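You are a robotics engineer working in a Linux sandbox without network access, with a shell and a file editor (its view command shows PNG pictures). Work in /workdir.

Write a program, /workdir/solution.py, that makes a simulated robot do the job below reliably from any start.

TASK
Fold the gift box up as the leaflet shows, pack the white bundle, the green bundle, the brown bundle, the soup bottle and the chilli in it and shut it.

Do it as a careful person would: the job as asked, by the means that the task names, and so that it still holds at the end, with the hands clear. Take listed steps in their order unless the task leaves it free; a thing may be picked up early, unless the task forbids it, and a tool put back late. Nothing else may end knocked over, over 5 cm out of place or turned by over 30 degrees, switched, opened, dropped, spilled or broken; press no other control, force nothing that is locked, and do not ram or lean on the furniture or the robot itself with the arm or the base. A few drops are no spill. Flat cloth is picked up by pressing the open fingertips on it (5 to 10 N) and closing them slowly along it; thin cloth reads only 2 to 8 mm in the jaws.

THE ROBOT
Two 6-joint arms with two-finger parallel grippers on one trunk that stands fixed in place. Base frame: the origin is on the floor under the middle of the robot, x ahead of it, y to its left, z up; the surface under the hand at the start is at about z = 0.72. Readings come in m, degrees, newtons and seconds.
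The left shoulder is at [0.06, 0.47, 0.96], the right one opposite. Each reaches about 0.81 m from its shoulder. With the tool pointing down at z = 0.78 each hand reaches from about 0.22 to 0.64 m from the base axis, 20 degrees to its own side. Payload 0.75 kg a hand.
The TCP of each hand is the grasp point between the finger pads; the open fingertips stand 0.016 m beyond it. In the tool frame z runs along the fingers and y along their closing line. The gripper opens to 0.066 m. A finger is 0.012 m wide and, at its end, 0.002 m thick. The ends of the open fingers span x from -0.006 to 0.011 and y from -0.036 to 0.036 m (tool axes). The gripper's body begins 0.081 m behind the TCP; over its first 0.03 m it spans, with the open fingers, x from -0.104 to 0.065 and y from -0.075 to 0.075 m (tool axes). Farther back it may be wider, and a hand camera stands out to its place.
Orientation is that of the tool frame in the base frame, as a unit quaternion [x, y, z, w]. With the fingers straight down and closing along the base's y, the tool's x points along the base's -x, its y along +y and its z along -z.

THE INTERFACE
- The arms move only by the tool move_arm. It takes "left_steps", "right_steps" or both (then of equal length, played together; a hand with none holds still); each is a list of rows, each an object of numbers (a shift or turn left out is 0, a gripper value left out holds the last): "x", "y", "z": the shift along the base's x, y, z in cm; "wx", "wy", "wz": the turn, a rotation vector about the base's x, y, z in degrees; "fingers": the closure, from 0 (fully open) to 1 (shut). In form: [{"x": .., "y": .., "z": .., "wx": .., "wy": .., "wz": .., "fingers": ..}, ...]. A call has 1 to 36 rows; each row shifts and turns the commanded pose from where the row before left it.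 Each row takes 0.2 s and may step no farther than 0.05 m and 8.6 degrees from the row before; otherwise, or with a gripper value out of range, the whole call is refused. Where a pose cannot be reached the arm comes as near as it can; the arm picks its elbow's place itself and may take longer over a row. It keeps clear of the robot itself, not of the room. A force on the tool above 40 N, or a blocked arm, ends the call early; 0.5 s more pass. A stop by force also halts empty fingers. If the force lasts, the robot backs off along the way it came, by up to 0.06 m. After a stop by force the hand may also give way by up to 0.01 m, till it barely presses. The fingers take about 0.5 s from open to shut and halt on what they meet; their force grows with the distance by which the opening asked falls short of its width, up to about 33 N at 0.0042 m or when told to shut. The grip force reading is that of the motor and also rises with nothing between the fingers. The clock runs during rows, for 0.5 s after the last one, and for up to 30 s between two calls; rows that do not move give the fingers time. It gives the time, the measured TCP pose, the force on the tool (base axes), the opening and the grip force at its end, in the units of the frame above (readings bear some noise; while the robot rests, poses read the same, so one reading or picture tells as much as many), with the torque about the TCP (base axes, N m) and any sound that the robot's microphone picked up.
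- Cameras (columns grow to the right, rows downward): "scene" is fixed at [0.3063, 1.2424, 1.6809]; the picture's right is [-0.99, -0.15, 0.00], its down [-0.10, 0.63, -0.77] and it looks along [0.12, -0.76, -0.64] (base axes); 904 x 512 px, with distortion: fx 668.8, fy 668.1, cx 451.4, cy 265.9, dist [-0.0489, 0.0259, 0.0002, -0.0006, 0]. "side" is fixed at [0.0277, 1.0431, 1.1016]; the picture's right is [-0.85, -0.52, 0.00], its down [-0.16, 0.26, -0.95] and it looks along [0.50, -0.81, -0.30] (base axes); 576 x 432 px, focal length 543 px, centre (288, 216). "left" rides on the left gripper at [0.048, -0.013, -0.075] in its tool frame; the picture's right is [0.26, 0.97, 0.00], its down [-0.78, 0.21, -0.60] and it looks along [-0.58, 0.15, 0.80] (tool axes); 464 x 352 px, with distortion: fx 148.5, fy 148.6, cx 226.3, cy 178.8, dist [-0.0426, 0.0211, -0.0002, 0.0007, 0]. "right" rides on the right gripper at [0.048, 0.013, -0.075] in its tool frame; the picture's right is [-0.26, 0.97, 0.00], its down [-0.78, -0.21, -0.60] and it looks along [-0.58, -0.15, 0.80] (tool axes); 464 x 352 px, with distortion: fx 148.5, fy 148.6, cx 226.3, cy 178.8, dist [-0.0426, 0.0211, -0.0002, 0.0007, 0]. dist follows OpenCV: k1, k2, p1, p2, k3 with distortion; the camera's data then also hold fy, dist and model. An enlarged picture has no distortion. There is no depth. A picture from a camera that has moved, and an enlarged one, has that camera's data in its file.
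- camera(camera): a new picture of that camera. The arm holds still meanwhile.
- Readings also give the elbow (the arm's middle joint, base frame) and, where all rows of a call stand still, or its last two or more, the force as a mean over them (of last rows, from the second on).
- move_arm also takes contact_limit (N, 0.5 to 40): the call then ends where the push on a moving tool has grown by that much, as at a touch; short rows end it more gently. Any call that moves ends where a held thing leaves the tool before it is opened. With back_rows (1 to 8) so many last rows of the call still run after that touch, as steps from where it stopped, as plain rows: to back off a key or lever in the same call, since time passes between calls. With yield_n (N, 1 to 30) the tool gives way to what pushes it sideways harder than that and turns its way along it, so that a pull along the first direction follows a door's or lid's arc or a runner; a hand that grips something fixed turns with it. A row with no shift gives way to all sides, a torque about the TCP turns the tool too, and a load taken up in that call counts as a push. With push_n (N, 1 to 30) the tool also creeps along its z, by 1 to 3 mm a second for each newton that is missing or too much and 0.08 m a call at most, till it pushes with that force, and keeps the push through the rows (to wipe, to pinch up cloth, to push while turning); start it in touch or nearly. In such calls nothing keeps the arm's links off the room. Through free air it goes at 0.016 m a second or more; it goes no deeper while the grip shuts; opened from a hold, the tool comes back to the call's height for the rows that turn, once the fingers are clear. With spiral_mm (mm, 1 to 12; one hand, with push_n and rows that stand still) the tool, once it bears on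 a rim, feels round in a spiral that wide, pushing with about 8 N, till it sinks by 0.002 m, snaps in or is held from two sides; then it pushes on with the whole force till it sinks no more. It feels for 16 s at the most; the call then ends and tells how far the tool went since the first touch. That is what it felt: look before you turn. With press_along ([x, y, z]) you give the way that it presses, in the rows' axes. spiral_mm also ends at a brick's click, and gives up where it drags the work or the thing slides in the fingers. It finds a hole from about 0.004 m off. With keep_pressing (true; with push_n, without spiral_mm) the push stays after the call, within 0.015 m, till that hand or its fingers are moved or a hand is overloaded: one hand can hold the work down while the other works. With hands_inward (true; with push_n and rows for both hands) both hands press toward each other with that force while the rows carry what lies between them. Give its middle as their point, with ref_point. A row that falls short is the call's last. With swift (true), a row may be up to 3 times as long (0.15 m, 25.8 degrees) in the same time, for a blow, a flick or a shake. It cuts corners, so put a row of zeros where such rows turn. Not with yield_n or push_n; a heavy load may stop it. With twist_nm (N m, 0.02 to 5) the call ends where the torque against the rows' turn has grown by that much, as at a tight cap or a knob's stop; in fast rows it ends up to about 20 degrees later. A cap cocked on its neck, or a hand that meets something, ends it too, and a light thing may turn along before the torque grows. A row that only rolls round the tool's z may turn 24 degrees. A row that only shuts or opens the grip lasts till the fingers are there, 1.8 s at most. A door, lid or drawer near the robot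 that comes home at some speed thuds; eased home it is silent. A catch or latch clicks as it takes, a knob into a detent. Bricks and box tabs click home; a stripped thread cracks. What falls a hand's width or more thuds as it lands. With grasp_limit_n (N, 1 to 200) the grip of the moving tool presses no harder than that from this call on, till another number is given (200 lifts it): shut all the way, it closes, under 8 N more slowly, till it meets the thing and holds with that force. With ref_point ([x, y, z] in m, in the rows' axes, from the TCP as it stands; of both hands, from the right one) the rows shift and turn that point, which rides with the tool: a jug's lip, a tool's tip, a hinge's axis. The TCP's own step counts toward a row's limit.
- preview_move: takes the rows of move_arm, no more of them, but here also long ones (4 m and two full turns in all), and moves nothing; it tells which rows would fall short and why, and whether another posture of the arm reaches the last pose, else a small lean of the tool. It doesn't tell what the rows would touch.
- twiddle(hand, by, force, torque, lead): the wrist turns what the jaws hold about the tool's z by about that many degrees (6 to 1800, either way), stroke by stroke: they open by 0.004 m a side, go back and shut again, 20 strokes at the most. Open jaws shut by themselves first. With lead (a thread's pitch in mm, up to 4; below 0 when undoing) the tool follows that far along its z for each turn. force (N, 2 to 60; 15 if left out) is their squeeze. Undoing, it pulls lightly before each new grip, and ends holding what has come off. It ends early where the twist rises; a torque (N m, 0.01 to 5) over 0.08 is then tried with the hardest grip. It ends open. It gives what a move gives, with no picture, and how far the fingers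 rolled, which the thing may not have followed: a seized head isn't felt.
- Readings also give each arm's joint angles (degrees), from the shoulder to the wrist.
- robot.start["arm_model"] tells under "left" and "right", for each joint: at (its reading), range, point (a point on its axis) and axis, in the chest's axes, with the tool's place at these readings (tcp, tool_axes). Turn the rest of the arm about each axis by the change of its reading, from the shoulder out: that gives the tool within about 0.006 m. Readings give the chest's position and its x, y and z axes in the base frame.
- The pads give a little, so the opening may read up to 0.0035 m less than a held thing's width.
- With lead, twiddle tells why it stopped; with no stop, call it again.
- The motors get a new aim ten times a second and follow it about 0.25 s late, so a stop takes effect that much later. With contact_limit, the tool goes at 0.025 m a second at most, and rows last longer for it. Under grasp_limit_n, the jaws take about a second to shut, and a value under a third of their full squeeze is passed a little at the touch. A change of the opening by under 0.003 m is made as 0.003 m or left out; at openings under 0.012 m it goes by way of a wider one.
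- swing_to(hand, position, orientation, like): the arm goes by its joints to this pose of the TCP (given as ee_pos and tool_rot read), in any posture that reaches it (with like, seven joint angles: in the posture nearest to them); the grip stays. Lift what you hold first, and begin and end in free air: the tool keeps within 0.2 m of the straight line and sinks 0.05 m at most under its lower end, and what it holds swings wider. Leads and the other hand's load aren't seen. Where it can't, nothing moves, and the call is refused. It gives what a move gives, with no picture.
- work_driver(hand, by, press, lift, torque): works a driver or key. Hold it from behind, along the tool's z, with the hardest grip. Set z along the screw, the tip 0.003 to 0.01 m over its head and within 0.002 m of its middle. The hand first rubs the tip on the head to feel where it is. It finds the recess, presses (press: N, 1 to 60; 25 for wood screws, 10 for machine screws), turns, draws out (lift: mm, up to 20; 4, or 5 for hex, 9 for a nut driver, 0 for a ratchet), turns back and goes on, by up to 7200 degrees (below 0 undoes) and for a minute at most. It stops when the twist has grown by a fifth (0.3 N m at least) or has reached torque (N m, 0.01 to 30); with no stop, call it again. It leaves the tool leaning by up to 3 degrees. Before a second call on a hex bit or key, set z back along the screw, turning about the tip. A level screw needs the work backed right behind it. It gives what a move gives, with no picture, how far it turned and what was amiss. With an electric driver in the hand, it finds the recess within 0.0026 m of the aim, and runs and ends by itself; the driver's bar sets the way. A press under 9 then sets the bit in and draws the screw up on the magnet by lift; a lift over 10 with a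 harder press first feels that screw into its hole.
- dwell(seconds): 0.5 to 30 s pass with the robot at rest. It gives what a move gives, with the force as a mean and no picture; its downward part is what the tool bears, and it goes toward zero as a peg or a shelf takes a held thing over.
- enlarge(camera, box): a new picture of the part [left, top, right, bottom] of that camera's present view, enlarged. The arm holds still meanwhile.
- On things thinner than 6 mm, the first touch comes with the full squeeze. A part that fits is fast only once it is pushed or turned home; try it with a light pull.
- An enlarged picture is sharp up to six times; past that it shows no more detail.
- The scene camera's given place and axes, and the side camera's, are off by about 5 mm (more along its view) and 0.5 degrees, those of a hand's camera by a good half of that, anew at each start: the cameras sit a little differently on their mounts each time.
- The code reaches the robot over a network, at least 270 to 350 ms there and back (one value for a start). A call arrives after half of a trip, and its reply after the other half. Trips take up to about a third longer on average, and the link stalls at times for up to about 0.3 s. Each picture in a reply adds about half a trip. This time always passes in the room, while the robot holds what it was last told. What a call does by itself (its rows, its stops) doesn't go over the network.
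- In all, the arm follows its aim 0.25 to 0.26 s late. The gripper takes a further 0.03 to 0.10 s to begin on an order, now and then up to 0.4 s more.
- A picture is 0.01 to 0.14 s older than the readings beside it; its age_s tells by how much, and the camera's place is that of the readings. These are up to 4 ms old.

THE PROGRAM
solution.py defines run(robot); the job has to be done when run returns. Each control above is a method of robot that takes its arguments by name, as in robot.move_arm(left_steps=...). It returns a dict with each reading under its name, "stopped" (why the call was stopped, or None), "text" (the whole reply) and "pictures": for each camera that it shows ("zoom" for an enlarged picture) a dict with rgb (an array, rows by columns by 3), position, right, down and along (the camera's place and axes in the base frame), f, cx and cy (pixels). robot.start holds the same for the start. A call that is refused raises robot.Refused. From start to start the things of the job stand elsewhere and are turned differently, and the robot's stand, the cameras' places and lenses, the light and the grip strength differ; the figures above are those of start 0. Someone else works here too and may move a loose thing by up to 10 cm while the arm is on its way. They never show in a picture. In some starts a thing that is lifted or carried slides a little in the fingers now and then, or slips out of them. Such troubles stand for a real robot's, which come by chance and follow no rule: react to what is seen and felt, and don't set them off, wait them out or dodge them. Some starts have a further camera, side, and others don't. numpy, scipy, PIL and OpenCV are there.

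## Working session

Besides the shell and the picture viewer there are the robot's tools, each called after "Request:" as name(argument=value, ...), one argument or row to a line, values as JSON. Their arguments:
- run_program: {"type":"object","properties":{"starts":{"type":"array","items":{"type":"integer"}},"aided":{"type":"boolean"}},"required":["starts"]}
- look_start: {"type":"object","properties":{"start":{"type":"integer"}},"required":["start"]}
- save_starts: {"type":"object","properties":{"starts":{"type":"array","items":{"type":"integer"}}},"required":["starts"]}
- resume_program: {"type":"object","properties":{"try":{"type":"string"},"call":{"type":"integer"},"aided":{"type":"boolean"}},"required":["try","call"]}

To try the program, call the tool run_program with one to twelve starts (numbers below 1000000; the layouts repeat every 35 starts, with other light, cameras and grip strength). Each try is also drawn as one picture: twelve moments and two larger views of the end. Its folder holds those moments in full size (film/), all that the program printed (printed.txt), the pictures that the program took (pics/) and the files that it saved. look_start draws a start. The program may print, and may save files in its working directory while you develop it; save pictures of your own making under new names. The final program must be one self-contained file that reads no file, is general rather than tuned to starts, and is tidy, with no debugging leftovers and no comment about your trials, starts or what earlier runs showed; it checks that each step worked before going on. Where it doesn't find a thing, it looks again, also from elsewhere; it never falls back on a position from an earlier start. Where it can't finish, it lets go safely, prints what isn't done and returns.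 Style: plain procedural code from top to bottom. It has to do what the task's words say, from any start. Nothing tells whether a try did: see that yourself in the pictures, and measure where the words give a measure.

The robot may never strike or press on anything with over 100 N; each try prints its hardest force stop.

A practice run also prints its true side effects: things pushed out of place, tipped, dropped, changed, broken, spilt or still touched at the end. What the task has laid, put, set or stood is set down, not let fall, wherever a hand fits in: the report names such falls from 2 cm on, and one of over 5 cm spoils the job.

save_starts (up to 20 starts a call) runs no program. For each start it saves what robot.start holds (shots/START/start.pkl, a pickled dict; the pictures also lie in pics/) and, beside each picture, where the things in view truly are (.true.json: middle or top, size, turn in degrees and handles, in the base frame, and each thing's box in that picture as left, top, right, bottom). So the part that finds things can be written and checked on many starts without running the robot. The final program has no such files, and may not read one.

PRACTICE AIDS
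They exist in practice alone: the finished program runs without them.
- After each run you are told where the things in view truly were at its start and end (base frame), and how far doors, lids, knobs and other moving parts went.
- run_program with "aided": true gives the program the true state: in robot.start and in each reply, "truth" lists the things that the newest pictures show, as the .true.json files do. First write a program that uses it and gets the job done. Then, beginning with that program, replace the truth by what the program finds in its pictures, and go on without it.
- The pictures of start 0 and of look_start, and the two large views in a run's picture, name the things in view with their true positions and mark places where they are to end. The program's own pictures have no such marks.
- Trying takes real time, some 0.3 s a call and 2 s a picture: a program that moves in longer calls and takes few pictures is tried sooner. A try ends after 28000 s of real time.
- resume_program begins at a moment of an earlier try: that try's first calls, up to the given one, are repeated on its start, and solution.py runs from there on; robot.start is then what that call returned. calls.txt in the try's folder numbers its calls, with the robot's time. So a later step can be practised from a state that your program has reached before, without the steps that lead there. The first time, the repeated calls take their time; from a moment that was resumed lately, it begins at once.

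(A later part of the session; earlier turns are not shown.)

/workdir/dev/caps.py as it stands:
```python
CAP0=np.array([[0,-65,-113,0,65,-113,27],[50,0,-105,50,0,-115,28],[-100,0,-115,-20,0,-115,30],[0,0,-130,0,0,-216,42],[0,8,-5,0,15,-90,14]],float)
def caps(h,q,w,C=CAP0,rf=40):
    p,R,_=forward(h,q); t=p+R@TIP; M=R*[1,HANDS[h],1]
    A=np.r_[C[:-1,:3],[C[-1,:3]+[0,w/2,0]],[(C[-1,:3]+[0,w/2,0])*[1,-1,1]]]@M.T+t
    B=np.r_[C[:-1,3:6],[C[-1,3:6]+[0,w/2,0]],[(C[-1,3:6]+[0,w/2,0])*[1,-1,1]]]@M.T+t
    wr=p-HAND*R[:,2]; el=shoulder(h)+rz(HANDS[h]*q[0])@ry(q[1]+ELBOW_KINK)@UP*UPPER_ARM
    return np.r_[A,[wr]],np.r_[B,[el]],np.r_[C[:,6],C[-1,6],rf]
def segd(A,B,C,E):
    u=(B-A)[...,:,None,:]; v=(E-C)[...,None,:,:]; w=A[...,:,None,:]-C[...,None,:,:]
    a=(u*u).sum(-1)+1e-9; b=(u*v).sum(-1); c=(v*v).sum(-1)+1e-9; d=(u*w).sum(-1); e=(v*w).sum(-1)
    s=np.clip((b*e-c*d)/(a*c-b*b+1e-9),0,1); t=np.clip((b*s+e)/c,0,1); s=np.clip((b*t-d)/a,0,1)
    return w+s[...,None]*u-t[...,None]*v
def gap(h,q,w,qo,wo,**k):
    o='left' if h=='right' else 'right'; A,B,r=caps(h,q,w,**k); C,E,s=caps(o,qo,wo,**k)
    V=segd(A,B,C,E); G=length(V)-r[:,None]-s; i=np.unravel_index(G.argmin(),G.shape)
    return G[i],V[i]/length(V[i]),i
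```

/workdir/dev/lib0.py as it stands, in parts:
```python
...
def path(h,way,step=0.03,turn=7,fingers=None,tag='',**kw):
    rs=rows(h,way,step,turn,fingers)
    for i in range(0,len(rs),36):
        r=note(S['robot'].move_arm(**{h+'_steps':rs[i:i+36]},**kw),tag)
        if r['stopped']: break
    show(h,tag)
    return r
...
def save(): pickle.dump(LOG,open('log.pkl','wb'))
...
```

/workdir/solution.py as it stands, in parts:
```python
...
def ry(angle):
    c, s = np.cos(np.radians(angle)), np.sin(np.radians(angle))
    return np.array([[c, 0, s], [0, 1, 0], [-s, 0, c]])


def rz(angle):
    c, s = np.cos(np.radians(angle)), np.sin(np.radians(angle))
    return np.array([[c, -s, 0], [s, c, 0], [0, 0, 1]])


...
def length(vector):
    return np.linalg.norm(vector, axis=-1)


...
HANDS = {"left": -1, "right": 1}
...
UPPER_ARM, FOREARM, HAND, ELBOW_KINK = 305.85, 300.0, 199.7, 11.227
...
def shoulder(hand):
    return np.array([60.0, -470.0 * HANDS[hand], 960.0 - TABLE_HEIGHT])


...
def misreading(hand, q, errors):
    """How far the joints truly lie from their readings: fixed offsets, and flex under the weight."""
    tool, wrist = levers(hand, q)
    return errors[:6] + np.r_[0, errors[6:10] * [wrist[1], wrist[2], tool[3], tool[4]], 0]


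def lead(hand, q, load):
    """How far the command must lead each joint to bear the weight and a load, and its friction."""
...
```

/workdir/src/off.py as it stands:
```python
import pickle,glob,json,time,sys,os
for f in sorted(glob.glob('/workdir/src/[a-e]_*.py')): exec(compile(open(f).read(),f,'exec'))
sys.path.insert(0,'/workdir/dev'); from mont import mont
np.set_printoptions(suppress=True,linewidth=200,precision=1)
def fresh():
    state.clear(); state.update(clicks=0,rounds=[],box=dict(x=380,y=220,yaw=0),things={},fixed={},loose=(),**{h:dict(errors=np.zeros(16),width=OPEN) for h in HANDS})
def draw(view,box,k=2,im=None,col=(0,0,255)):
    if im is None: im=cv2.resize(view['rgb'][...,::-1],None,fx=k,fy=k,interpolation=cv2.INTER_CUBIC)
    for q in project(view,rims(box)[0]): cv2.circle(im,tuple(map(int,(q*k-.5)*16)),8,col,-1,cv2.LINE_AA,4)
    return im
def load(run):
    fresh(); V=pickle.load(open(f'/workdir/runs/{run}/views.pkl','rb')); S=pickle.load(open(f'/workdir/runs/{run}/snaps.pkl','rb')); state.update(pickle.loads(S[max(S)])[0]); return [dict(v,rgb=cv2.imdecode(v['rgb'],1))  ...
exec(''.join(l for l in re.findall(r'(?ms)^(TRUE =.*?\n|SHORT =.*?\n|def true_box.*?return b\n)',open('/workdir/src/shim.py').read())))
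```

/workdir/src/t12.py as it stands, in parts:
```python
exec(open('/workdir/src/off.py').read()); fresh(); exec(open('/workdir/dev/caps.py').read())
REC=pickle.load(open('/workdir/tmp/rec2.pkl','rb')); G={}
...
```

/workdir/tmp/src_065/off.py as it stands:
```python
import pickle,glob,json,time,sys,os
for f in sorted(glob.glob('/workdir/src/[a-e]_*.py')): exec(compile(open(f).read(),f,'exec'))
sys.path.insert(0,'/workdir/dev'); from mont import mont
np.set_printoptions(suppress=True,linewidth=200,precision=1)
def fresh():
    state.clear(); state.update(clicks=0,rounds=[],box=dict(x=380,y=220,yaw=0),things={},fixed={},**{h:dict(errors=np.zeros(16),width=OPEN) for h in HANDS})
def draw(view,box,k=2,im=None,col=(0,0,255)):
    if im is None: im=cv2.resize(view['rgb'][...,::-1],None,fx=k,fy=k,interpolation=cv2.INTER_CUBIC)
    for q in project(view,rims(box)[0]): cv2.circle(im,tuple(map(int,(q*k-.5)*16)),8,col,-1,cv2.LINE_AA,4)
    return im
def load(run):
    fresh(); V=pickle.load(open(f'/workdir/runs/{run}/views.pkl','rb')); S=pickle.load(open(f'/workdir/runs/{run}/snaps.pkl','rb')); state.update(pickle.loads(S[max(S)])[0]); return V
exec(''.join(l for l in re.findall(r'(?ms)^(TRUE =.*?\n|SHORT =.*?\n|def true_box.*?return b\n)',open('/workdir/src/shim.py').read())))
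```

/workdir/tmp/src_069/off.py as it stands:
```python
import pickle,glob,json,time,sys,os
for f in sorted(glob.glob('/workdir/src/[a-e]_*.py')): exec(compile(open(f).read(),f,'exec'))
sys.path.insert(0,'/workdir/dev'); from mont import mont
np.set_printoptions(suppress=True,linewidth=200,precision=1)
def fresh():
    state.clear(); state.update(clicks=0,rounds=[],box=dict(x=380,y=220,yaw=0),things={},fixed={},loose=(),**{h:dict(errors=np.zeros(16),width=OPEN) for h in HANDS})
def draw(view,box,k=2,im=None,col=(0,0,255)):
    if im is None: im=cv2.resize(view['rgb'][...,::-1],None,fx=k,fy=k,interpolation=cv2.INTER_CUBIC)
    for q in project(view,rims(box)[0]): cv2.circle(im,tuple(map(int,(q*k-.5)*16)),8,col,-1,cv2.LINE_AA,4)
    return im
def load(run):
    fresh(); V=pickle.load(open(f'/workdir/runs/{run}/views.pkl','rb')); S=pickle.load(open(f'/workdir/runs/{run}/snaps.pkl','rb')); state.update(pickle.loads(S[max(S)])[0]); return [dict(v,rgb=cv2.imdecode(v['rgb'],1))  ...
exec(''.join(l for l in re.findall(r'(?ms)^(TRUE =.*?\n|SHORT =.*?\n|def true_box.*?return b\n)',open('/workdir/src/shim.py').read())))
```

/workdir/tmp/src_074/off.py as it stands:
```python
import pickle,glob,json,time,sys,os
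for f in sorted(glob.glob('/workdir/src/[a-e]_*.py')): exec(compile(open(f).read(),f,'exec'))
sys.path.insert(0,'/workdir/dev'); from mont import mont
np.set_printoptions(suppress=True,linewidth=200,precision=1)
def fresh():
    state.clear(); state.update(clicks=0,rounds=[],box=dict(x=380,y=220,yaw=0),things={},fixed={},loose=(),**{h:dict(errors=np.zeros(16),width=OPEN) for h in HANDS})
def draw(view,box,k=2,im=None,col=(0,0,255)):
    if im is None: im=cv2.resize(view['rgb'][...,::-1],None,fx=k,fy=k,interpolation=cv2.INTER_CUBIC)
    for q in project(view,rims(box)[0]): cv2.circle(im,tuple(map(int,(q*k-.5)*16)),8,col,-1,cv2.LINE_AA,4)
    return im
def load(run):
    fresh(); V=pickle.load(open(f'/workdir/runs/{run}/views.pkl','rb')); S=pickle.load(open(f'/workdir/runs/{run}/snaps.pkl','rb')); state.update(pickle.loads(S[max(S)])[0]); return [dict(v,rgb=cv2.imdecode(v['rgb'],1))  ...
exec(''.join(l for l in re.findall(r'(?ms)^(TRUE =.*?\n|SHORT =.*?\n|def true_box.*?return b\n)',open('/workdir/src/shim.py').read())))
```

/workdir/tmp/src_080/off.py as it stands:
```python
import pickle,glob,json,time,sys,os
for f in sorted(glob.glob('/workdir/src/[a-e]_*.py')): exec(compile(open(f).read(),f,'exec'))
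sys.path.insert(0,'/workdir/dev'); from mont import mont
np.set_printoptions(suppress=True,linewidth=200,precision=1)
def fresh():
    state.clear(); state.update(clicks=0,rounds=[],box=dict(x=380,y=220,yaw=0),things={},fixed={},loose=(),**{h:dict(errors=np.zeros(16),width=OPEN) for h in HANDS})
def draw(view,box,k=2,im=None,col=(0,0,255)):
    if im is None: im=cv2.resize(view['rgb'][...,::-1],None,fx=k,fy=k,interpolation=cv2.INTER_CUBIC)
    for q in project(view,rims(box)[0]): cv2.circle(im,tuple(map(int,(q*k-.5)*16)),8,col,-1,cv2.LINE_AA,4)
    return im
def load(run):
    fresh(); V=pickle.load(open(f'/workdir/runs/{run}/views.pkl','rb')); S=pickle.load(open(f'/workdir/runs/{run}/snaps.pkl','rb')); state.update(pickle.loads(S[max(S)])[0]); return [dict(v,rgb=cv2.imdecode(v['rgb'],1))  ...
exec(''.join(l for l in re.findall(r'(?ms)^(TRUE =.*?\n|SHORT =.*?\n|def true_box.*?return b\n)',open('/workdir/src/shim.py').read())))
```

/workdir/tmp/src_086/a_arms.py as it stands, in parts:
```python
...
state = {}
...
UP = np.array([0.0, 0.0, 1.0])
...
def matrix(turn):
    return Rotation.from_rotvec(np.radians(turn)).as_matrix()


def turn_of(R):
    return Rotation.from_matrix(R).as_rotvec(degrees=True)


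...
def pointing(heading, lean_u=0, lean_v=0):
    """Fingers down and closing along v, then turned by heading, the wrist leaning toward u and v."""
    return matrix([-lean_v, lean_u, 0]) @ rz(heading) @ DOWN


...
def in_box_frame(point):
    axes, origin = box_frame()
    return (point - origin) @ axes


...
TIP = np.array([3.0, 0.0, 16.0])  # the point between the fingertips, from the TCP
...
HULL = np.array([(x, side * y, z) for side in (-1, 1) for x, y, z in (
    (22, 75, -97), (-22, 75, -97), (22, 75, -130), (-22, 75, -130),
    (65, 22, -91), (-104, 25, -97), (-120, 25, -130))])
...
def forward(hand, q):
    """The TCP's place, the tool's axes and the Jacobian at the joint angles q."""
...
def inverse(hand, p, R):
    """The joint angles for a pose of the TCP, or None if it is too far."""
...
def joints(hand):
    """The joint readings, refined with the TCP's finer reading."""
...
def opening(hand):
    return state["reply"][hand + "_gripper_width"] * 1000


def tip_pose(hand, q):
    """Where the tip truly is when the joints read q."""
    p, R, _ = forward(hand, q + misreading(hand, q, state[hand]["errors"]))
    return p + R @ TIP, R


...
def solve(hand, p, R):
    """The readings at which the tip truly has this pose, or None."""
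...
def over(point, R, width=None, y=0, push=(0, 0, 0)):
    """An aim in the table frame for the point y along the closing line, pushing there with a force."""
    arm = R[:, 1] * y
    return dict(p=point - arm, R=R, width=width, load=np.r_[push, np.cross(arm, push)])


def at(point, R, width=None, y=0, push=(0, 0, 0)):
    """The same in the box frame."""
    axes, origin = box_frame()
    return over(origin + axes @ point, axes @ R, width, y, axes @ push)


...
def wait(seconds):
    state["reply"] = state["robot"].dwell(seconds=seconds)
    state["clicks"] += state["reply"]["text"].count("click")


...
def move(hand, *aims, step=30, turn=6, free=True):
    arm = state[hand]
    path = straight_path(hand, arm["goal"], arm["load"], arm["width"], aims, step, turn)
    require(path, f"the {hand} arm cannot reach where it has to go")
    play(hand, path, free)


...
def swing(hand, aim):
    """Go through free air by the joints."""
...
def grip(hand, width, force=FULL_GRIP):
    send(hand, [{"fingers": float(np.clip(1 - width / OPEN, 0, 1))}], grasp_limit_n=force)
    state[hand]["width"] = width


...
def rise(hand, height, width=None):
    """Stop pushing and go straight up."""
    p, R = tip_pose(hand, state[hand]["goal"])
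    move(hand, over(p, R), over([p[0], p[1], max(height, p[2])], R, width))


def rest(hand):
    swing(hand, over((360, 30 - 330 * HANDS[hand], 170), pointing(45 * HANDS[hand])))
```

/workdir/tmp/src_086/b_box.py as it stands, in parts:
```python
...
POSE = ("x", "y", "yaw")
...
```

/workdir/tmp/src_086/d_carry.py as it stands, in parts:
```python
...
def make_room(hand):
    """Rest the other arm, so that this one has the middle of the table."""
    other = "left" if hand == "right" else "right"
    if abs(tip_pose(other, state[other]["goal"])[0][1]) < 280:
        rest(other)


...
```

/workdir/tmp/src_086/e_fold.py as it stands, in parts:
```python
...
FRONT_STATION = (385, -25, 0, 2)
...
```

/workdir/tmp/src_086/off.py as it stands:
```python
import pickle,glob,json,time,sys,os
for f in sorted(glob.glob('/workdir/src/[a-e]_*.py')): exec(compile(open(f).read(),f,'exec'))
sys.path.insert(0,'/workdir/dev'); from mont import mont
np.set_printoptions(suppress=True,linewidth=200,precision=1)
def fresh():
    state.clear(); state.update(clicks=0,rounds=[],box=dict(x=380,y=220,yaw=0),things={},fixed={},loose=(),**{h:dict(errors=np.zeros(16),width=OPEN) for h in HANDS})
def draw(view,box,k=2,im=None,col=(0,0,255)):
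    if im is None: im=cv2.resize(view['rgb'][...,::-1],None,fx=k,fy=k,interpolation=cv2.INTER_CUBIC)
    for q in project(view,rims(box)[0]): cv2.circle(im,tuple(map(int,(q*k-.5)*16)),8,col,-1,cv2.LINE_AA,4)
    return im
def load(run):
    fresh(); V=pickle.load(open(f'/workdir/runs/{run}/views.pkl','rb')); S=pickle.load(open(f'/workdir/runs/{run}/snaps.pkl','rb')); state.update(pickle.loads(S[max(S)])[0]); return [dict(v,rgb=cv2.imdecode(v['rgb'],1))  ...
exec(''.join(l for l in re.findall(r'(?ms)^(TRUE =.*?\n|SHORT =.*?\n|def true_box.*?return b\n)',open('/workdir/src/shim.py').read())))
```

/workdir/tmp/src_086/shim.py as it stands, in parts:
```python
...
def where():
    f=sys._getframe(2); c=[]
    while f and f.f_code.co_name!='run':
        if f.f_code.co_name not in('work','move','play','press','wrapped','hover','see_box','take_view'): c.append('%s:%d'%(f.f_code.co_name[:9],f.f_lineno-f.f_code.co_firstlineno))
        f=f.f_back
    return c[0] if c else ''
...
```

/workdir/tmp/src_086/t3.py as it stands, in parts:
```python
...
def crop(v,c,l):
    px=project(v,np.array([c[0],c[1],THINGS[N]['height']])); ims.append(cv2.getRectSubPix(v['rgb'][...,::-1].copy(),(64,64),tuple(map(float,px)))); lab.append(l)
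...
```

```bash
cd /workdir/src; cat > x_in.py <<'E'
def main():
    exec(open('/workdir/dev/caps.py').read(),globals())
    S=[s for s in pickle.load(open('/workdir/tmp/segs.pkl','rb')) if len(s)>7]; rng=np.random.default_rng(1); OUT=[]; shown=0
    rest('right'); rest('left')
    def row(a,b): return dict(zip(("x","y","z","wx","wy","wz"),map(float,np.r_[(b[0]-a[0])/10,turn_of(b[1]@a[1].T)])))
    def jog(h,q,s):
        p,R,_=forward(h,q); return p+50*UP+rng.normal(0,s,3),matrix(rng.normal(0,s/2,3))@R
    def ok(h,p,R): return solve(h,p+R@TIP,R)
    for seg in S:
        h=seg[0]['hand']; o='left' if h=='right' else 'right'
        for rep in range(4 if len(seg)>40 else 2):
            qo=None
            while qo is None: qo=ok(o,*jog(o,seg[0]['other'][0],8))
            wo=seg[0]['other'][2]; p,R=tip_pose(o,qo)
            try: swing(o,over(p+60*UP,R,wo)); move(o,over(p,R))
            except Trouble: rest(o); continue
            W=np.array([np.exp(-x['g']/30) for x in seg]); w=seg[rng.choice(len(seg),p=W/W.sum())]['w']; grip(h,w); wait(0.5); got=0
            for k in range(80):
                x=seg[rng.choice(len(seg),p=W/W.sum())]; p,R=jog(h,x['q'],12); q=ok(h,p,R)
                if q is None: continue
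                g,n,_=gap(h,q,w,joints(o),wo); p0=p+n*(45-g); far=ok(h,p0+70*n,R)
                if far is None or ok(h,p0,R) is None or ok(h,p0-60*n,R) is None: continue
                poses=[forward(h,qq)[:2] for qq in np.linspace(state[h]['command'],far,4)]+[(p0-n*3.5*i,R) for i in range(33)]
                try: t=state['robot'].r.preview_move(**{h+'_steps':[row(a,b) for a,b in zip(poses,poses[1:])]})['text']
                except Exception as e: say('ref',str(e)[:100]); continue
                if shown<3: say(t[:500]); shown+=1
                OUT.append(dict(hand=h,w=opening(h),qo=joints(o),co=state[o]['command'],wo=opening(o),poses=poses,text=t,name=x['name'])); got+=1
                if got>=22: break
            rise(o,150); rest(o); pickle.dump(OUT,open('guard.pkl','wb'))
E
./mk x_in.py
```

```text
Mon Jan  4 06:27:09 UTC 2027
```

Request:
run_program(
  starts=[0],
  aided=true,
)

```text
start 0: the program ran to its end; ended at 878 s after 871 calls; force stops 0; side effects: none; picture: runs/091_start0/film.png
truly, at the start (base frame, m): gift box middle [0.428, 0.296, 0.721], turned -25.0 degrees; white bundle middle [0.436, -0.002, 0.73], turned -22.0 degrees; gift box inside top [0.429, 0.297, 0.723], turned -25.0 degrees; green bundle middle [0.61, -0.14, 0.73], turned -101.0 degrees; brown bundle middle [0.433, -0.108, 0.73], turned 0.0 degrees; soup bottle middle [0.397, -0.23, 0.732], turned -173.0 degrees; chilli middle [0.51, -0.209, 0.733], turned -7.0 degrees; gift box inner wall middle [0.359, 0.143, 0.721], turned to -0.0 degrees (shut 90.0, open 0.0); gift box wall top middle [0.371, 0.17, 0.721], turned to -0.0 degrees (shut 90.0, open 0.0); gift box front wall middle [0.383, 0.197, 0.721], turned to -0.0 degrees (shut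 90.0, open 0.0); gift box right front ear middle [0.5, 0.145, 0.721], turned to -0.0 degrees (shut 90.0, open 0.0); gift box left front ear middle [0.267, 0.251, 0.721], turned to -0.0 degrees (shut 90.0, open 0.0); gift box right side middle [0.545, 0.242, 0.721], turned to 0.0 degrees (shut 90.0, open 0.0); gift box left side middle [0.312, 0.349, 0.721], turned to 0.0 degrees (shut 90.0, open 0.0); gift box back wall middle [0.473, 0.394, 0.721], turned to -0.0 degrees (shut 90.0, open 0.0); gift box right back ear middle [0.589, 0.34, 0.721], turned to 0.0 degrees (shut 90.0, open 0.0)
truly, at the end (base frame, m): gift box middle [0.428, 0.296, 0.721], turned -25.0 degrees; white bundle middle [0.436, -0.002, 0.73], turned -22.0 degrees; gift box inside top [0.429, 0.297, 0.723], turned -25.0 degrees; green bundle middle [0.61, -0.14, 0.73], turned -101.0 degrees; brown bundle middle [0.433, -0.108, 0.73], turned 0.0 degrees; soup bottle middle [0.397, -0.23, 0.732], turned -173.0 degrees; chilli middle [0.51, -0.209, 0.733], turned -7.0 degrees; gift box left side middle [0.312, 0.349, 0.721], turned to 0.0 degrees (shut 90.0, open 0.0); gift box left back ear middle [0.357, 0.447, 0.721], turned to 0.0 degrees (shut 90.0, open 0.0); gift box back wall middle [0.473, 0.394, 0.721], turned to -0.0 degrees (shut 90.0, open 0.0); gift box left front ear middle [0.267, 0.251, 0.721], turned to -0.0 degrees (shut 90.0, open 0.0); gift box front wall middle [0.383, 0.197, 0.721], turned to -0.0 degrees (shut 90.0, open 0.0); gift box left lid wing middle [0.411, 0.54, 0.721], turned to 0.0 degrees (shut 90.0, open 0.0); gift box wall top middle [0.371, 0.17, 0.721], turned to -0.0 degrees (shut 90.0, open 0.0); gift box lid middle [0.516, 0.488, 0.721], turned to 0.0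 degrees (shut 90.0, open 0.0); gift box inner wall middle [0.359, 0.143, 0.721], turned to -0.0 degrees (shut 90.0, open 0.0)
truly, parts that move: gift box inner wall turns from 90 (shut) to 0 (open) degrees: -0 at the start, -0 to -0 on the way, -0 at the end; gift box wall top turns from 90 (shut) to 0 (open) degrees: -0 at the start, -0 to -0 on the way, -0 at the end; gift box front wall turns from 90 (shut) to 0 (open) degrees: -0 at the start, -0 to -0 on the way, -0 at the end; gift box right front ear turns from 90 (shut) to 0 (open) degrees: -0 at the start, -0 to -0 on the way, -0 at the end; gift box left front ear turns from 90 (shut) to 0 (open) degrees: -0 at the start, -0 to -0 on the way, -0 at the end; gift box right side turns from 90 (shut) to 0 (open) degrees: 0 at the start, 0 to 0 on the way, 0 at the end; gift box left side turns from 90 (shut) to 0 (open) degrees: 0 at the start, 0 to 0 on the way, 0 at the end; gift box back wall turns from 90 (shut) to 0 (open) degrees: -0 at the start, -0 to -0 on the way, -0 at the end
```

```bash
cd /workdir; cp tmp/final_086.py solution.py; cut -c1-420 runs/091_start0/out.txt | grep -v "main:" | head -12; ls -la runs/091_start0/*.pkl
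```

```text
every row is in reach
every row is in reach
every row is in reach
DONE 211 t878 {'x': 428, 'y': 296, 'yaw': -25, 'Fr': 0, 'To': 0, 'In': 0, 'Ba': 0, 'Li': 0, 'NS': 0, 'NBE': 0, 'NFE': 0, 'NW': 0}
-rw-r--r-- 1 agent agent 1959738 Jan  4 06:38 runs/091_start0/guard.pkl
-rw-r--r-- 1 agent agent  830295 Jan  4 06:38 runs/091_start0/snaps.pkl
-rw-r--r-- 1 agent agent       5 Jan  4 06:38 runs/091_start0/views.pkl
```

```bash
cd /workdir/src; cat > t13.py <<'E'
exec(open('/workdir/src/off.py').read()); fresh(); exec(open('/workdir/dev/caps.py').read())
O=pickle.load(open('/workdir/runs/091_start0/guard.pkl','rb')); print(len(O))
import collections
C=collections.Counter(re.sub(r'[\d.]+(, [\d.]+)*','N',o['text'])[:130] for o in O)
for k,v in C.most_common(6): print(v,k)
print([o['text'] for o in O if 'other arm' in o['text']][0][:600])
N={}
for o in O:
    m=re.search(r'row (\d+): the arm would meet the other',o['text'])
    k=int(m.group(1)) if m else 36
    q=inverse(o['hand'],*o['poses'][k])
    if q is None: continue
    g,n,i=gap(o['hand'],q,o['w'],o['qo'],o['wo'])
    N.setdefault(' '.join(o['name'].split()[-2:]),[]).append((g,bool(m)))
for n,v in N.items():
    v=np.array(v); b=v[v[:,1]>0,0]; print(n,len(v),len(b),np.percentile(b,[10,50,90]) if len(b) else '')
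E
python3 t13.py
```

```text
660
527 every row is in reach
53 right hand would fall short: row N (row N: the arm would meet the other arm; short by N m and N degrees; no clear posture reaches 
38 left hand would fall short: row N (row N: the arm would meet the other arm; short by N m and N degrees; no clear posture reaches t
12 left hand would fall short: row N (row N: joint N at its end (N is at the shoulder); short by N m and N degrees; no clear posture 
8 left hand would fall short: row N (row N: the arm is stretched; short by N m and N degrees; no clear posture reaches the last pose
7 left hand would fall short: row N (row N: the arm would meet the robot's body; short by N m and N degrees; another posture of the 
right hand would fall short: row 35, 36 (row 35: the arm would meet the other arm; short by 0.005 m and 0.0 degrees; no clear posture reaches the last pose from here; it does with the tool turned by [9.0, 12.0, 2.0] degrees about the base axes)
fold_up:FS push_over:FS 14 0 
fold_up:NS push_over:NS 22 0 
raise_sides_ twist_ear:NBE 26 0 
raise_sides_ twist_ear:FBE 21 0 
fold_up:FS hover 5 0 
twist_ear:NFE hover 8 6 [-33.9 -26.9 -19.4]
turn_front_e twist_ear:NFE 55 19 [-42.5 -32.  -18.2]
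twist_ear:FFE rise 5 0 
turn_front_e twist_ear:FFE 16 0 
twist_ear:NFE rise 1 1 [-18. -18. -18.]
turn_front_e rise 36 3 [-33.6 -25.1 -16.6]
fold_front_w pry:In 31 31 [-46.  -39.  -28.5]
pry:In hover 13 0 
fold_front_w hold 26 0 
hold hover 12 0 
roll_inner_w pinch_walls 27 0 
fold_front_w roll_inner_w 16 0 
lift_front_w hover 1 0 
hold_wall_to hover 50 26 [-40.2 -32.7 -18. ]
lock_front_w rise 9 2 [-37.9 -23.7  -9.4]
lock_front_w hold_wall_to 10 4 [-31.  -22.7 -19. ]
hold_wall_to rise 13 1 [-36. -36. -36.]
raise_wings_ rest 41 0 
fold_up:NW push_over:NW 58 0 
fold_up:NW hover 2 1 [-25.1 -25.1 -25.1]
fold_up:Fl push_over:Fl 9 1 [-27.1 -27.1 -27.1]
fold_up:FW push_over:FW 11 0 
fold_up:FW hover 8 2 [-29.1 -26.7 -24.4]
raise_wings_:FW rest 44 0 
tuck_flap bend 44 0 
```

```bash
cd /workdir/src; sed -i 's/p0=p+n\*(45-g)/p0=p+n*(2-g)/; s/p0-n\*3.5\*i/p0-n*3*i/; s/default_rng(1)/default_rng(2)/' x_in.py; ./mk x_in.py
```

```text
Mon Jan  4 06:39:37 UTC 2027
```

Request:
run_program(
  starts=[0],
  aided=true,
)

```text
start 0: the program ran to its end; ended at 887 s after 874 calls; force stops 0; side effects: none; picture: runs/092_start0/film.png
truly, at the start (base frame, m): gift box middle [0.428, 0.296, 0.721], turned -25.0 degrees; white bundle middle [0.436, -0.002, 0.73], turned -22.0 degrees; gift box inside top [0.429, 0.297, 0.723], turned -25.0 degrees; green bundle middle [0.61, -0.14, 0.73], turned -101.0 degrees; brown bundle middle [0.433, -0.108, 0.73], turned 0.0 degrees; soup bottle middle [0.397, -0.23, 0.732], turned -173.0 degrees; chilli middle [0.51, -0.209, 0.733], turned -7.0 degrees; gift box inner wall middle [0.359, 0.143, 0.721], turned to -0.0 degrees (shut 90.0, open 0.0); gift box wall top middle [0.371, 0.17, 0.721], turned to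 -0.0 degrees (shut 90.0, open 0.0); gift box front wall middle [0.383, 0.197, 0.721], turned to -0.0 degrees (shut 90.0, open 0.0); gift box right front ear middle [0.5, 0.145, 0.721], turned to -0.0 degrees (shut 90.0, open 0.0); gift box left front ear middle [0.267, 0.251, 0.721], turned to -0.0 degrees (shut 90.0, open 0.0); gift box right side middle [0.545, 0.242, 0.721], turned to 0.0 degrees (shut 90.0, open 0.0); gift box left side middle [0.312, 0.349, 0.721], turned to 0.0 degrees (shut 90.0, open 0.0); gift box back wall middle [0.473, 0.394, 0.721], turned to -0.0 degrees (shut 90.0, open 0.0); gift box right back ear middle [0.589, 0.34, 0.721], turned to 0.0 degrees (shut 90.0, open 0.0)
truly, at the end (base frame, m): gift box middle [0.428, 0.296, 0.721], turned -25.0 degrees; white bundle middle [0.436, -0.002, 0.73], turned -22.0 degrees; gift box inside top [0.429, 0.297, 0.723], turned -25.0 degrees; green bundle middle [0.61, -0.14, 0.73], turned -101.0 degrees; brown bundle middle [0.433, -0.108, 0.73], turned 0.0 degrees; soup bottle middle [0.397, -0.23, 0.732], turned -173.0 degrees; chilli middle [0.51, -0.209, 0.733], turned -7.0 degrees; gift box left side middle [0.312, 0.349, 0.721], turned to 0.0 degrees (shut 90.0, open 0.0); gift box left back ear middle [0.357, 0.447, 0.721], turned to 0.0 degrees (shut 90.0, open 0.0); gift box back wall middle [0.473, 0.394, 0.721], turned to -0.0 degrees (shut 90.0, open 0.0); gift box left front ear middle [0.267, 0.251, 0.721], turned to -0.0 degrees (shut 90.0, open 0.0); gift box front wall middle [0.383, 0.197, 0.721], turned to -0.0 degrees (shut 90.0, open 0.0); gift box wall top middle [0.371, 0.17, 0.721], turned to -0.0 degrees (shut 90.0, open 0.0); gift box left lid wing middle [0.411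, 0.54, 0.721], turned to 0.0 degrees (shut 90.0, open 0.0); gift box lid middle [0.516, 0.488, 0.721], turned to 0.0 degrees (shut 90.0, open 0.0); gift box right side middle [0.545, 0.242, 0.721], turned to 0.0 degrees (shut 90.0, open 0.0)
truly, parts that move: gift box inner wall turns from 90 (shut) to 0 (open) degrees: -0 at the start, -0 to -0 on the way, -0 at the end; gift box wall top turns from 90 (shut) to 0 (open) degrees: -0 at the start, -0 to -0 on the way, -0 at the end; gift box front wall turns from 90 (shut) to 0 (open) degrees: -0 at the start, -0 to -0 on the way, -0 at the end; gift box right front ear turns from 90 (shut) to 0 (open) degrees: -0 at the start, -0 to -0 on the way, -0 at the end; gift box left front ear turns from 90 (shut) to 0 (open) degrees: -0 at the start, -0 to -0 on the way, -0 at the end; gift box right side turns from 90 (shut) to 0 (open) degrees: 0 at the start, 0 to 0 on the way, 0 at the end; gift box left side turns from 90 (shut) to 0 (open) degrees: 0 at the start, 0 to 0 on the way, 0 at the end; gift box back wall turns from 90 (shut) to 0 (open) degrees: -0 at the start, -0 to -0 on the way, -0 at the end
```

```bash
cd /workdir; cp tmp/final_086.py solution.py; cd src; cat > t14.py <<'E'
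exec(open('/workdir/src/off.py').read()); fresh(); exec(open('/workdir/dev/caps.py').read())
O=sum((pickle.load(open(f,'rb')) for f in glob.glob('/workdir/runs/09[12]_start0/guard.pkl')),[])
Z=[]
for o in O:
    m=re.search(r'\(row (\d+): ([^;]*)',o['text']); h=o['hand']; oh='left' if h=='right' else 'right'
    k=int(m.group(1)) if m else 37; hit=bool(m) and 'other arm' in m.group(2)
    if k<6: continue
    for kk,b in [(k-.5,1)]*hit+[(j,0) for j in range(k-2,3,-9)]:
        p=(o['poses'][int(np.floor(kk))][0]+o['poses'][int(np.ceil(kk))][0])/2; q=inverse(h,p,o['poses'][5][1])
        if q is not None: Z.append((b,o['name'],{h:(q,o['w']),oh:(o['qo'],o['wo'])}))
hit=np.array([z[0] for z in Z])>0; print(len(Z),hit.sum())
def frames(h,QW):
    F=[]
    for q,w in QW:
        p,R,_=forward(h,q); F.append((p+R@TIP,R*[1,HANDS[h],1],w,p-HAND*R[:,2],shoulder(h)+rz(HANDS[h]*q[0])@ry(q[1]+ELBOW_KINK)@UP*UPPER_ARM))
    return [np.array(x) for x in zip(*F)]
F={h:frames(h,[z[2][h] for z in Z]) for h in HANDS}
def allcaps(f,C,rf):
    t,M,w,wr,el=f; n=len(t); out=[]
    for P in (C[:,:3],C[:,3:6]):
        P=np.repeat(P[None],n,0); P[:,-1,1]+=w/2; P=np.concatenate([P,P[:,-1:]*[1,-1,1]],1); out.append(np.einsum('nij,nkj->nki',M,P)+t[:,None])
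    return np.concatenate([out[0],wr[:,None]],1),np.concatenate([out[1],el[:,None]],1),np.r_[C[:,6],C[-1,6],rf]
def gaps(F,C,rf):
    A,B,r=allcaps(F['left'],C,rf); Cc,E,s=allcaps(F['right'],C,rf); return (length(segd(A,B,Cc,E))-r[:,None]-s).min((1,2))
C0=np.array([[0,-62,-113,0,62,-113,18],[48,0,-100,48,0,-120,20],[-100,-10,-115,-100,10,-115,20],[-90,0,-115,-20,0,-125,18],[0,0,-130,0,0,-216,32],[0,4,-5,0,15,-90,8]],float)
def res(x):
    g=gaps(F,C0+x[:-1].reshape(C0.shape),30+x[-1]); return np.r_[np.where(hit,g,np.minimum(g,0))/2,x/12]
r=least_squares(res,np.zeros(C0.size+1),loss='soft_l1',max_nfev=30); C=C0+r.x[:-1].reshape(C0.shape); rf=30+r.x[-1]
print(C,rf); g=gaps(F,C,rf); print(np.percentile(g[hit],[0,2,10,50,90,98,100]),np.percentile(g[~hit],[0,1,5]))
pickle.dump(dict(C=C,rf=rf),open('/workdir/tmp/capfit.pkl','wb'))
E
time python3 t14.py
```

```text
5102 269
[[  -9.3  -61.2 -117.1    4.8   72.5 -114.     0.3]
 [  54.7    9.6 -100.    37.1  -13.9 -157.     0.5]
 [-103.9   -1.5 -143.6  -97.2   36.  -107.1   -0.3]
 [ -89.5  -14.   -92.9  -19.5   -2.1 -124.7    7.6]
 [ -10.8    1.5 -162.5    5.8   -8.  -204.1   41.1]
 [  -5.7   10.4   33.3    0.2    7.2 -105.5    0.4]] 27.29313069306016
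[-11.8  -5.5  -2.8   0.9   7.   19.8  30.1] [-6.9 -0.7 -0.1]
real	1m13.286s
user	1m6.375s
sys	0m9.668s
```

```bash
cd /workdir/src; python3 - <<'E'
s=open('t14.py').read()
s=s[:s.index('C0=np.array')].replace('R*[1,HANDS[h],1]','R*[1,HANDS[h]**MIR,1]').replace('Z=[]','Z=[]; MIR=int(sys.argv[1]); SEED=int(sys.argv[2])').replace('range(k-2,3,-9)','range(k-2,3,-16)')
s+='''
rng=np.random.default_rng(SEED)
C0=np.array([[0,-62,-113,0,62,-113,10],[48,0,-100,48,0,-120,14],[-90,-10,-115,-90,10,-115,14],[-90,0,-115,-20,0,-125,12],[0,0,-130,0,0,-216,32],[0,4,-5,0,15,-90,5]],float)
def res(x):
    g=gaps(F,C0+x[:-1].reshape(C0.shape),30+x[-1]); return np.r_[np.where(hit,g,np.minimum(g,0))/2,x/20]
x0=np.r_[(rng.normal(0,14,C0.shape)*[1,1,1,1,1,1,0]).ravel(),0]
r=least_squares(res,x0,max_nfev=15); r=least_squares(res,r.x,loss='soft_l1',max_nfev=25); C=C0+r.x[:-1].reshape(C0.shape); rf=30+r.x[-1]
g=gaps(F,C,rf); print(MIR,SEED,round(r.cost),np.percentile(g[hit],[0,2,10,50,90,98,100]),np.percentile(g[~hit],[0,1,5]))
pickle.dump(dict(C=C,rf=rf),open(f'/workdir/tmp/capfit_{MIR}_{SEED}.pkl','wb'))
'''
open('t15.py','w').write(s)
E
nproc; for m in 0 1; do for s in 1 2 3 4; do OMP_NUM_THREADS=1 timeout 550 python3 t15.py $m $s & done; done; wait
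python3 -c "
from PIL import Image
import glob
fs=['runs/089_start3265/film/'+sorted(__import__('os').listdir('/workdir/runs/089_start3265/film'))[-1],'start0/pics/000_side.png']
a=Image.open('/workdir/'+fs[0]).convert('RGB'); b=Image.open('/workdir/'+fs[1]).convert('RGB'); print(a.size)
o=Image.new('RGB',(1200,500)); o.paste(a.crop((420,40,660,240)).resize((600,500),Image.LANCZOS),(0,0)); o.paste(b.crop((180,0,540,300)).resize((600,500),Image.LANCZOS),(600,0)); o.point(lambda v:255*(v/255)**.55).save('/workdir/tmp/g.png')"
```

```text
2
2780 269
0 1 343 [-9.8 -5.1 -2.2  1.   7.8 14.4 24.1] [-8.1 -1.1 -0.6]
2780 269
0 2 290 [-9.3 -4.4 -1.8  0.7  6.3 14.3 22.7] [-5.2 -1.1 -0.6]
2780 269
1 4 361 [-9.3 -5.5 -2.   1.1  7.5 16.3 19.1] [-6.1 -1.8 -0.6]
2780 269
1 1 361 [-7.5 -5.1 -2.2  1.2  9.  13.9 21.7] [-4.7 -1.5 -0.7]
2780 269
1 3 226 [-8.6 -4.3 -1.5  0.8  5.1  8.5 17.5] [-6.7 -1.2 -0.5]
2780 269
0 4 331 [-10.4  -7.9  -3.2   1.3   6.2  12.   17.8] [-6.6 -1.4 -0.5]
2780 269
1 2 328 [-14.6  -5.5  -2.    1.    7.   14.7  19.7] [-9.6 -1.4 -0.6]
2780 269
0 3 327 [-11.7  -5.2  -3.    1.    7.3  13.   17.7] [-9.3 -1.3 -0.5]
(640, 400)
```

View /workdir/tmp/g.png

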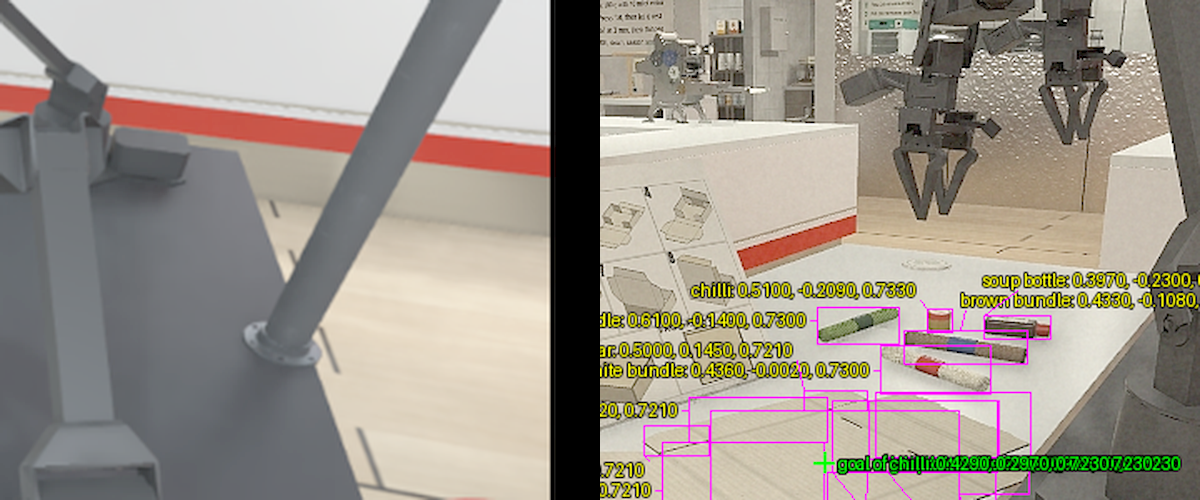

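```bash
cd /workdir/src; md5sum ../solution.py ../tmp/final_086.py; cat > ../dev/guard.py <<'E'
FITS=[(int(f.split('_')[-2]),pickle.load(open(f,'rb'))) for f in sorted(glob.glob('/workdir/tmp/capfit_?_?.pkl'))]
exec(open('/workdir/dev/caps.py').read())
def frames(h,QW):
    F=[]
    for q,w in QW:
        p,R,_=forward(h,q); F.append((p+R@TIP,R,w,p-HAND*R[:,2],shoulder(h)+rz(HANDS[h]*q[0])@ry(q[1]+ELBOW_KINK)@UP*UPPER_ARM))
    return [np.array(x) for x in zip(*F)]
def allcaps(f,s,C,rf):
    t,M,w,wr,el=f; n=len(t); out=[]
    for P in (C[:,:3],C[:,3:6]):
        P=np.repeat(P[None],n,0); P[:,-1,1]+=w/2; P=np.concatenate([P,P[:,-1:]*[1,-1,1]],1); out.append(np.einsum('nij,nkj->nki',M*[1,s,1],P)+t[:,None])
    return np.concatenate([out[0],wr[:,None]],1),np.concatenate([out[1],el[:,None]],1),np.r_[C[:,6],C[-1,6],rf]
def gaps(L,Rr):
    FL,FR=frames('left',L),frames('right',Rr); G=[]
    for m,k in FITS:
        A,B,r=allcaps(FL,(-1)**m,**k); C,E,s=allcaps(FR,1,**k); G.append((length(segd(A,B,C,E))-r[:,None]-s).min((1,2)))
    return np.percentile(G,35,axis=0)
def error_sets():
    f='/workdir/tmp/errsets.pkl'
    if not os.path.exists(f):
        E={}
        for r in sorted(glob.glob('/workdir/runs/075_*')+glob.glob('/workdir/runs/08[046]_*')+glob.glob('/workdir/runs/090_*')):
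            S=pickle.load(open(r+'/snaps.pkl','rb')); s=pickle.loads(S[max(S)])[0]; E[r.split('start')[-1]]={h:s[h]['errors'] for h in HANDS}
        pickle.dump(E,open(f,'wb'))
    return pickle.load(open(f,'rb'))
def read(h,q,e): return q-misreading(h,q,e)
E
cat > t16.py <<'E'
exec(open('/workdir/src/off.py').read()); fresh(); exec(open('/workdir/dev/guard.py').read())
REC=pickle.load(open('/workdir/tmp/rec2.pkl','rb')); E=error_sets(); G={}
for r in REC:
    h=r['hand']; o='left' if h=='right' else 'right'; qo,lo,wo=r['other']
    P=[{h:(q+lead(h,q,l)[0],w),o:(qo,wo)} for q,l,w in r['path']]
    g=gaps([p['left'] for p in P],[p['right'] for p in P])
    for gi,p in zip(g,P):
        if gi<62: G.setdefault(h[0]+' '+' '.join(r['name'].split()[-3:]),[]).append((gi,p))
print(len(E),'error sets')
for n,v in G.items():
    v=sorted(v,key=lambda x:x[0])[:6]; M={}
    for k,e in E.items(): M[k]=gaps(*[[(read(h,p[h][0],e[h]),p[h][1]) for _,p in v] for h in HANDS]).min()
    m=np.array(list(M.values())); print('%-46s nominal %3.0f mean %3.0f sd %2.0f z %.1f'%(n,v[0][0],m.mean(),m.std(),m.mean()/m.std()),[(k,round(M[k])) for k in sorted(M,key=M.get)[:2]])
E
python3 t16.py
```

```text
a3dbdc382882ea81dfc0d089c9711482  ../solution.py
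a3dbdc382882ea81dfc0d089c9711482  ../tmp/final_086.py
42 error sets
l raise_sides_ fold_up:NS push_over:NS         nominal  48 mean  49 sd  5 z 10.8 [('65', 41), ('135', 41)]
l raise_sides_ fold_up:FS push_over:FS         nominal  61 mean  62 sd  4 z 14.1 [('47', 54), ('43', 54)]
l raise_sides_ twist_ear:NBE                   nominal  51 mean  48 sd  6 z 7.7 [('3', 38), ('38', 38)]
r turn_front_e twist_ear:FFE                   nominal  40 mean  39 sd  6 z 6.5 [('30', 30), ('51', 31)]
r turn_front_e twist_ear:FFE rise              nominal  48 mean  47 sd  6 z 8.2 [('30', 35), ('12176', 37)]
r turn_front_e twist_ear:NFE hover             nominal  36 mean  36 sd  5 z 7.4 [('43', 27), ('12176', 30)]
r turn_front_e twist_ear:NFE                   nominal   1 mean   1 sd  3 z 0.4 [('30', -3), ('10530', -3)]
r turn_front_e twist_ear:NFE rise              nominal  32 mean  34 sd  8 z 4.1 [('47', 19), ('36', 21)]
l turn_front_e rise                            nominal  29 mean  30 sd  5 z 5.6 [('65', 20), ('135', 21)]
r fold_front_w pry:In hover                    nominal  30 mean  31 sd  7 z 4.7 [('47', 18), ('36', 18)]
r fold_front_w pry:In                          nominal  20 mean  21 sd  6 z 3.4 [('65', 11), ('3032', 11)]
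l fold_front_w hold                            nominal  62 mean  62 sd  7 z 9.1 [('65', 52), ('135', 52)]
r fold_front_w roll_inner_w                    nominal  36 mean  35 sd  5 z 6.9 [('12176', 25), ('30', 25)]
r fold_front_w roll_inner_w pinch_walls        nominal  29 mean  30 sd  6 z 5.2 [('12176', 19), ('30', 20)]
l lock_front_w hold_wall_to rise               nominal  39 mean  34 sd  6 z 6.0 [('4048', 24), ('12176', 25)]
l lock_front_w hold_wall_to hover              nominal  12 mean  12 sd  5 z 2.6 [('53', 6), ('75', 7)]
l fold_front_w lock_front_w hold_wall_to       nominal  36 mean  34 sd  6 z 5.3 [('76', 24), ('41', 24)]
l fold_front_w lock_front_w                    nominal  45 mean  44 sd  7 z 6.1 [('70', 31), ('53', 31)]
l fold_front_w lock_front_w rise               nominal  45 mean  40 sd  7 z 6.1 [('70', 31), ('3265', 31)]
r fold_front_w lock_front_w rise               nominal  38 mean  36 sd  8 z 4.7 [('70', 23), ('75', 23)]
r raise_wings_ rest                            nominal  35 mean  34 sd  7 z 5.1 [('70', 22), ('53', 22)]
l raise_wings_:NW fold_up:NW hover             nominal  53 mean  55 sd  4 z 12.7 [('47', 45), ('12176', 46)]
l raise_wings_:NW fold_up:NW push_over:NW      nominal  28 mean  29 sd  5 z 6.3 [('12176', 20), ('75', 22)]
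l raise_wings_:FW fold_up:FW hover             nominal  45 mean  46 sd  5 z 8.7 [('51', 35), ('75', 38)]
l raise_wings_:FW fold_up:FW push_over:FW      nominal  32 mean  34 sd  4 z 8.2 [('75', 25), ('12176', 26)]
l raise_wings_:FW fold_up:Fl push_over:Fl      nominal  43 mean  45 sd  4 z 11.7 [('43', 37), ('36', 38)]
r raise_wings_:FW rise                         nominal  46 mean  46 sd  3 z 15.0 [('47', 40), ('51', 41)]
l raise_wings_:FW rest                         nominal  49 mean  50 sd  3 z 16.9 [('12176', 44), ('47', 45)]
l shut_lid push_lid_ove lower_lid              nominal  61 mean  64 sd  5 z 13.0 [('36', 56), ('3032', 58)]
r shut_lid push_lid_ove                        nominal  49 mean  52 sd  4 z 12.4 [('3032', 45), ('52', 47)]
r shut_lid tuck_flap bend                      nominal  26 mean  28 sd  5 z 5.7 [('10530', 20), ('11160', 20)]
l shut_lid tuck_flap lower_lid                 nominal  23 mean  25 sd  4 z 6.2 [('10530', 18), ('65', 18)]
r shut_lid tuck_flap                           nominal  28 mean  29 sd  5 z 5.7 [('12176', 20), ('11160', 21)]
```

```bash
cd /workdir/src; cat > t17.py <<'E'
exec(open('/workdir/src/off.py').read()); fresh(); exec(open('/workdir/dev/guard.py').read())
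REC=pickle.load(open('/workdir/tmp/rec2.pkl','rb')); state['box']=dict(zip(POSE,FRONT_STATION))
def path(key,h): return [(q+lead(h,q,l)[0],w) for r in REC if key in r['name'] and r['hand']==h for q,l,w in r['path']]
def Q(h,p,R): a=at(p,R); return solve(h,a['p'],a['R'])
N,Fe,I=path('NFE','right'),path('FFE','right'),path('pry:In','right')
for u,v,lu,lv in [(0,25,0,20),(0,25,0,28),(0,35,0,28),(0,40,0,28),(0,35,0,30),(0,25,0,33),(15,35,0,28)]:
    R=pointing(90,lu,lv); q=Q('left',(u,v,4),R); q2=Q('left',(u,v,130),R)
    print((u,v,lu,lv),[round(gaps([(a,40)]*len(P),P).min()) for a,P in((q,N),(q,Fe),(q2,I))],'low',round((HULL@R.T)[:,2].min()+4))
r=[r for r in REC if 'lock_front_w hold_wall_to hover' in r['name']][0]; qo,_,wo=r['other']
print([(tuple(in_box_frame(tip_pose('left',q)[0]).round().tolist()),round(g)) for (q,_,w),g in zip(r['path'],gaps([(q+lead('left',q,l)[0],w) for q,l,w in r['path']],[(qo,wo)]*len(r['path'])))])
a=r['path'][0][0]; b=r['path'][-1][0]
for p,R in [((-68,25,110),(75,-20,14)),((-68,0,110),(75,-20,14)),((-60,25,130),(75,-20,14)),((-68,-20,120),(75,-20,14))]:
    m=Q('left',p,pointing(*R)); qs=np.r_[np.linspace(a,m,8),np.linspace(m,b,8)]
    print(p,R,gaps([(q+lead('left',q,np.zeros(6))[0],66) for q in qs],[(qo,wo)]*16).round())
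E
python3 t17.py
```

```text
(0, 25, 0, 20) [1, 39, 20] low 60
(0, 25, 0, 28) [7, 48, 33] low 41
(0, 35, 0, 28) [14, 54, 41] low 41
(0, 40, 0, 28) [17, 57, 44] low 41
(0, 35, 0, 30) [18, 56, 42] low 36
(0, 25, 0, 33) [18, 52, 34] low 29
(15, 35, 0, 28) [19, 48, 42] low 41
[((0.0, 25.0, 110.0), 39), ((-4.0, 20.0, 108.0), 37), ((-9.0, 14.0, 107.0), 40), ((-13.0, 9.0, 105.0), 41), ((-16.0, 3.0, 104.0), 42), ((-20.0, -2.0, 103.0), 41), ((-24.0, -7.0, 102.0), 41), ((-28.0, -12.0, 101.0), 38), ((-31.0, -18.0, 100.0), 32), ((-35.0, -23.0, 100.0), 26), ((-38.0, -28.0, 100.0), 20), ((-41.0, -34.0, 100.0), 15), ((-44.0, -39.0, 100.0), 12), ((-48.0, -45.0, 101.0), 13), ((-51.0, -50.0, 102.0), 15), ((-54.0, -56.0, 103.0), 15), ((-58.0, -61.0, 104.0), 18), ((-61.0, -67.0, 106.0), 24), ((-64.0, -73.0, 108.0), 30), ((-68.0, -79.0, 110.0), 36)]
(-68, 25, 110) (75, -20, 14) [34. 47. 57. 64. 71. 77. 75. 72. 72. 56. 42. 34. 29. 27. 30. 36.]
(-68, 0, 110) (75, -20, 14) [34. 46. 54. 60. 63. 60. 55. 51. 51. 41. 35. 31. 28. 29. 31. 36.]
(-60, 25, 130) (75, -20, 14) [34. 46. 56. 63. 69. 71. 70. 68. 68. 52. 41. 35. 30. 29. 31. 36.]
(-68, -20, 120) (75, -20, 14) [34. 46. 52. 57. 52. 46. 40. 41. 41. 38. 34. 32. 31. 32. 33. 36.]
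```

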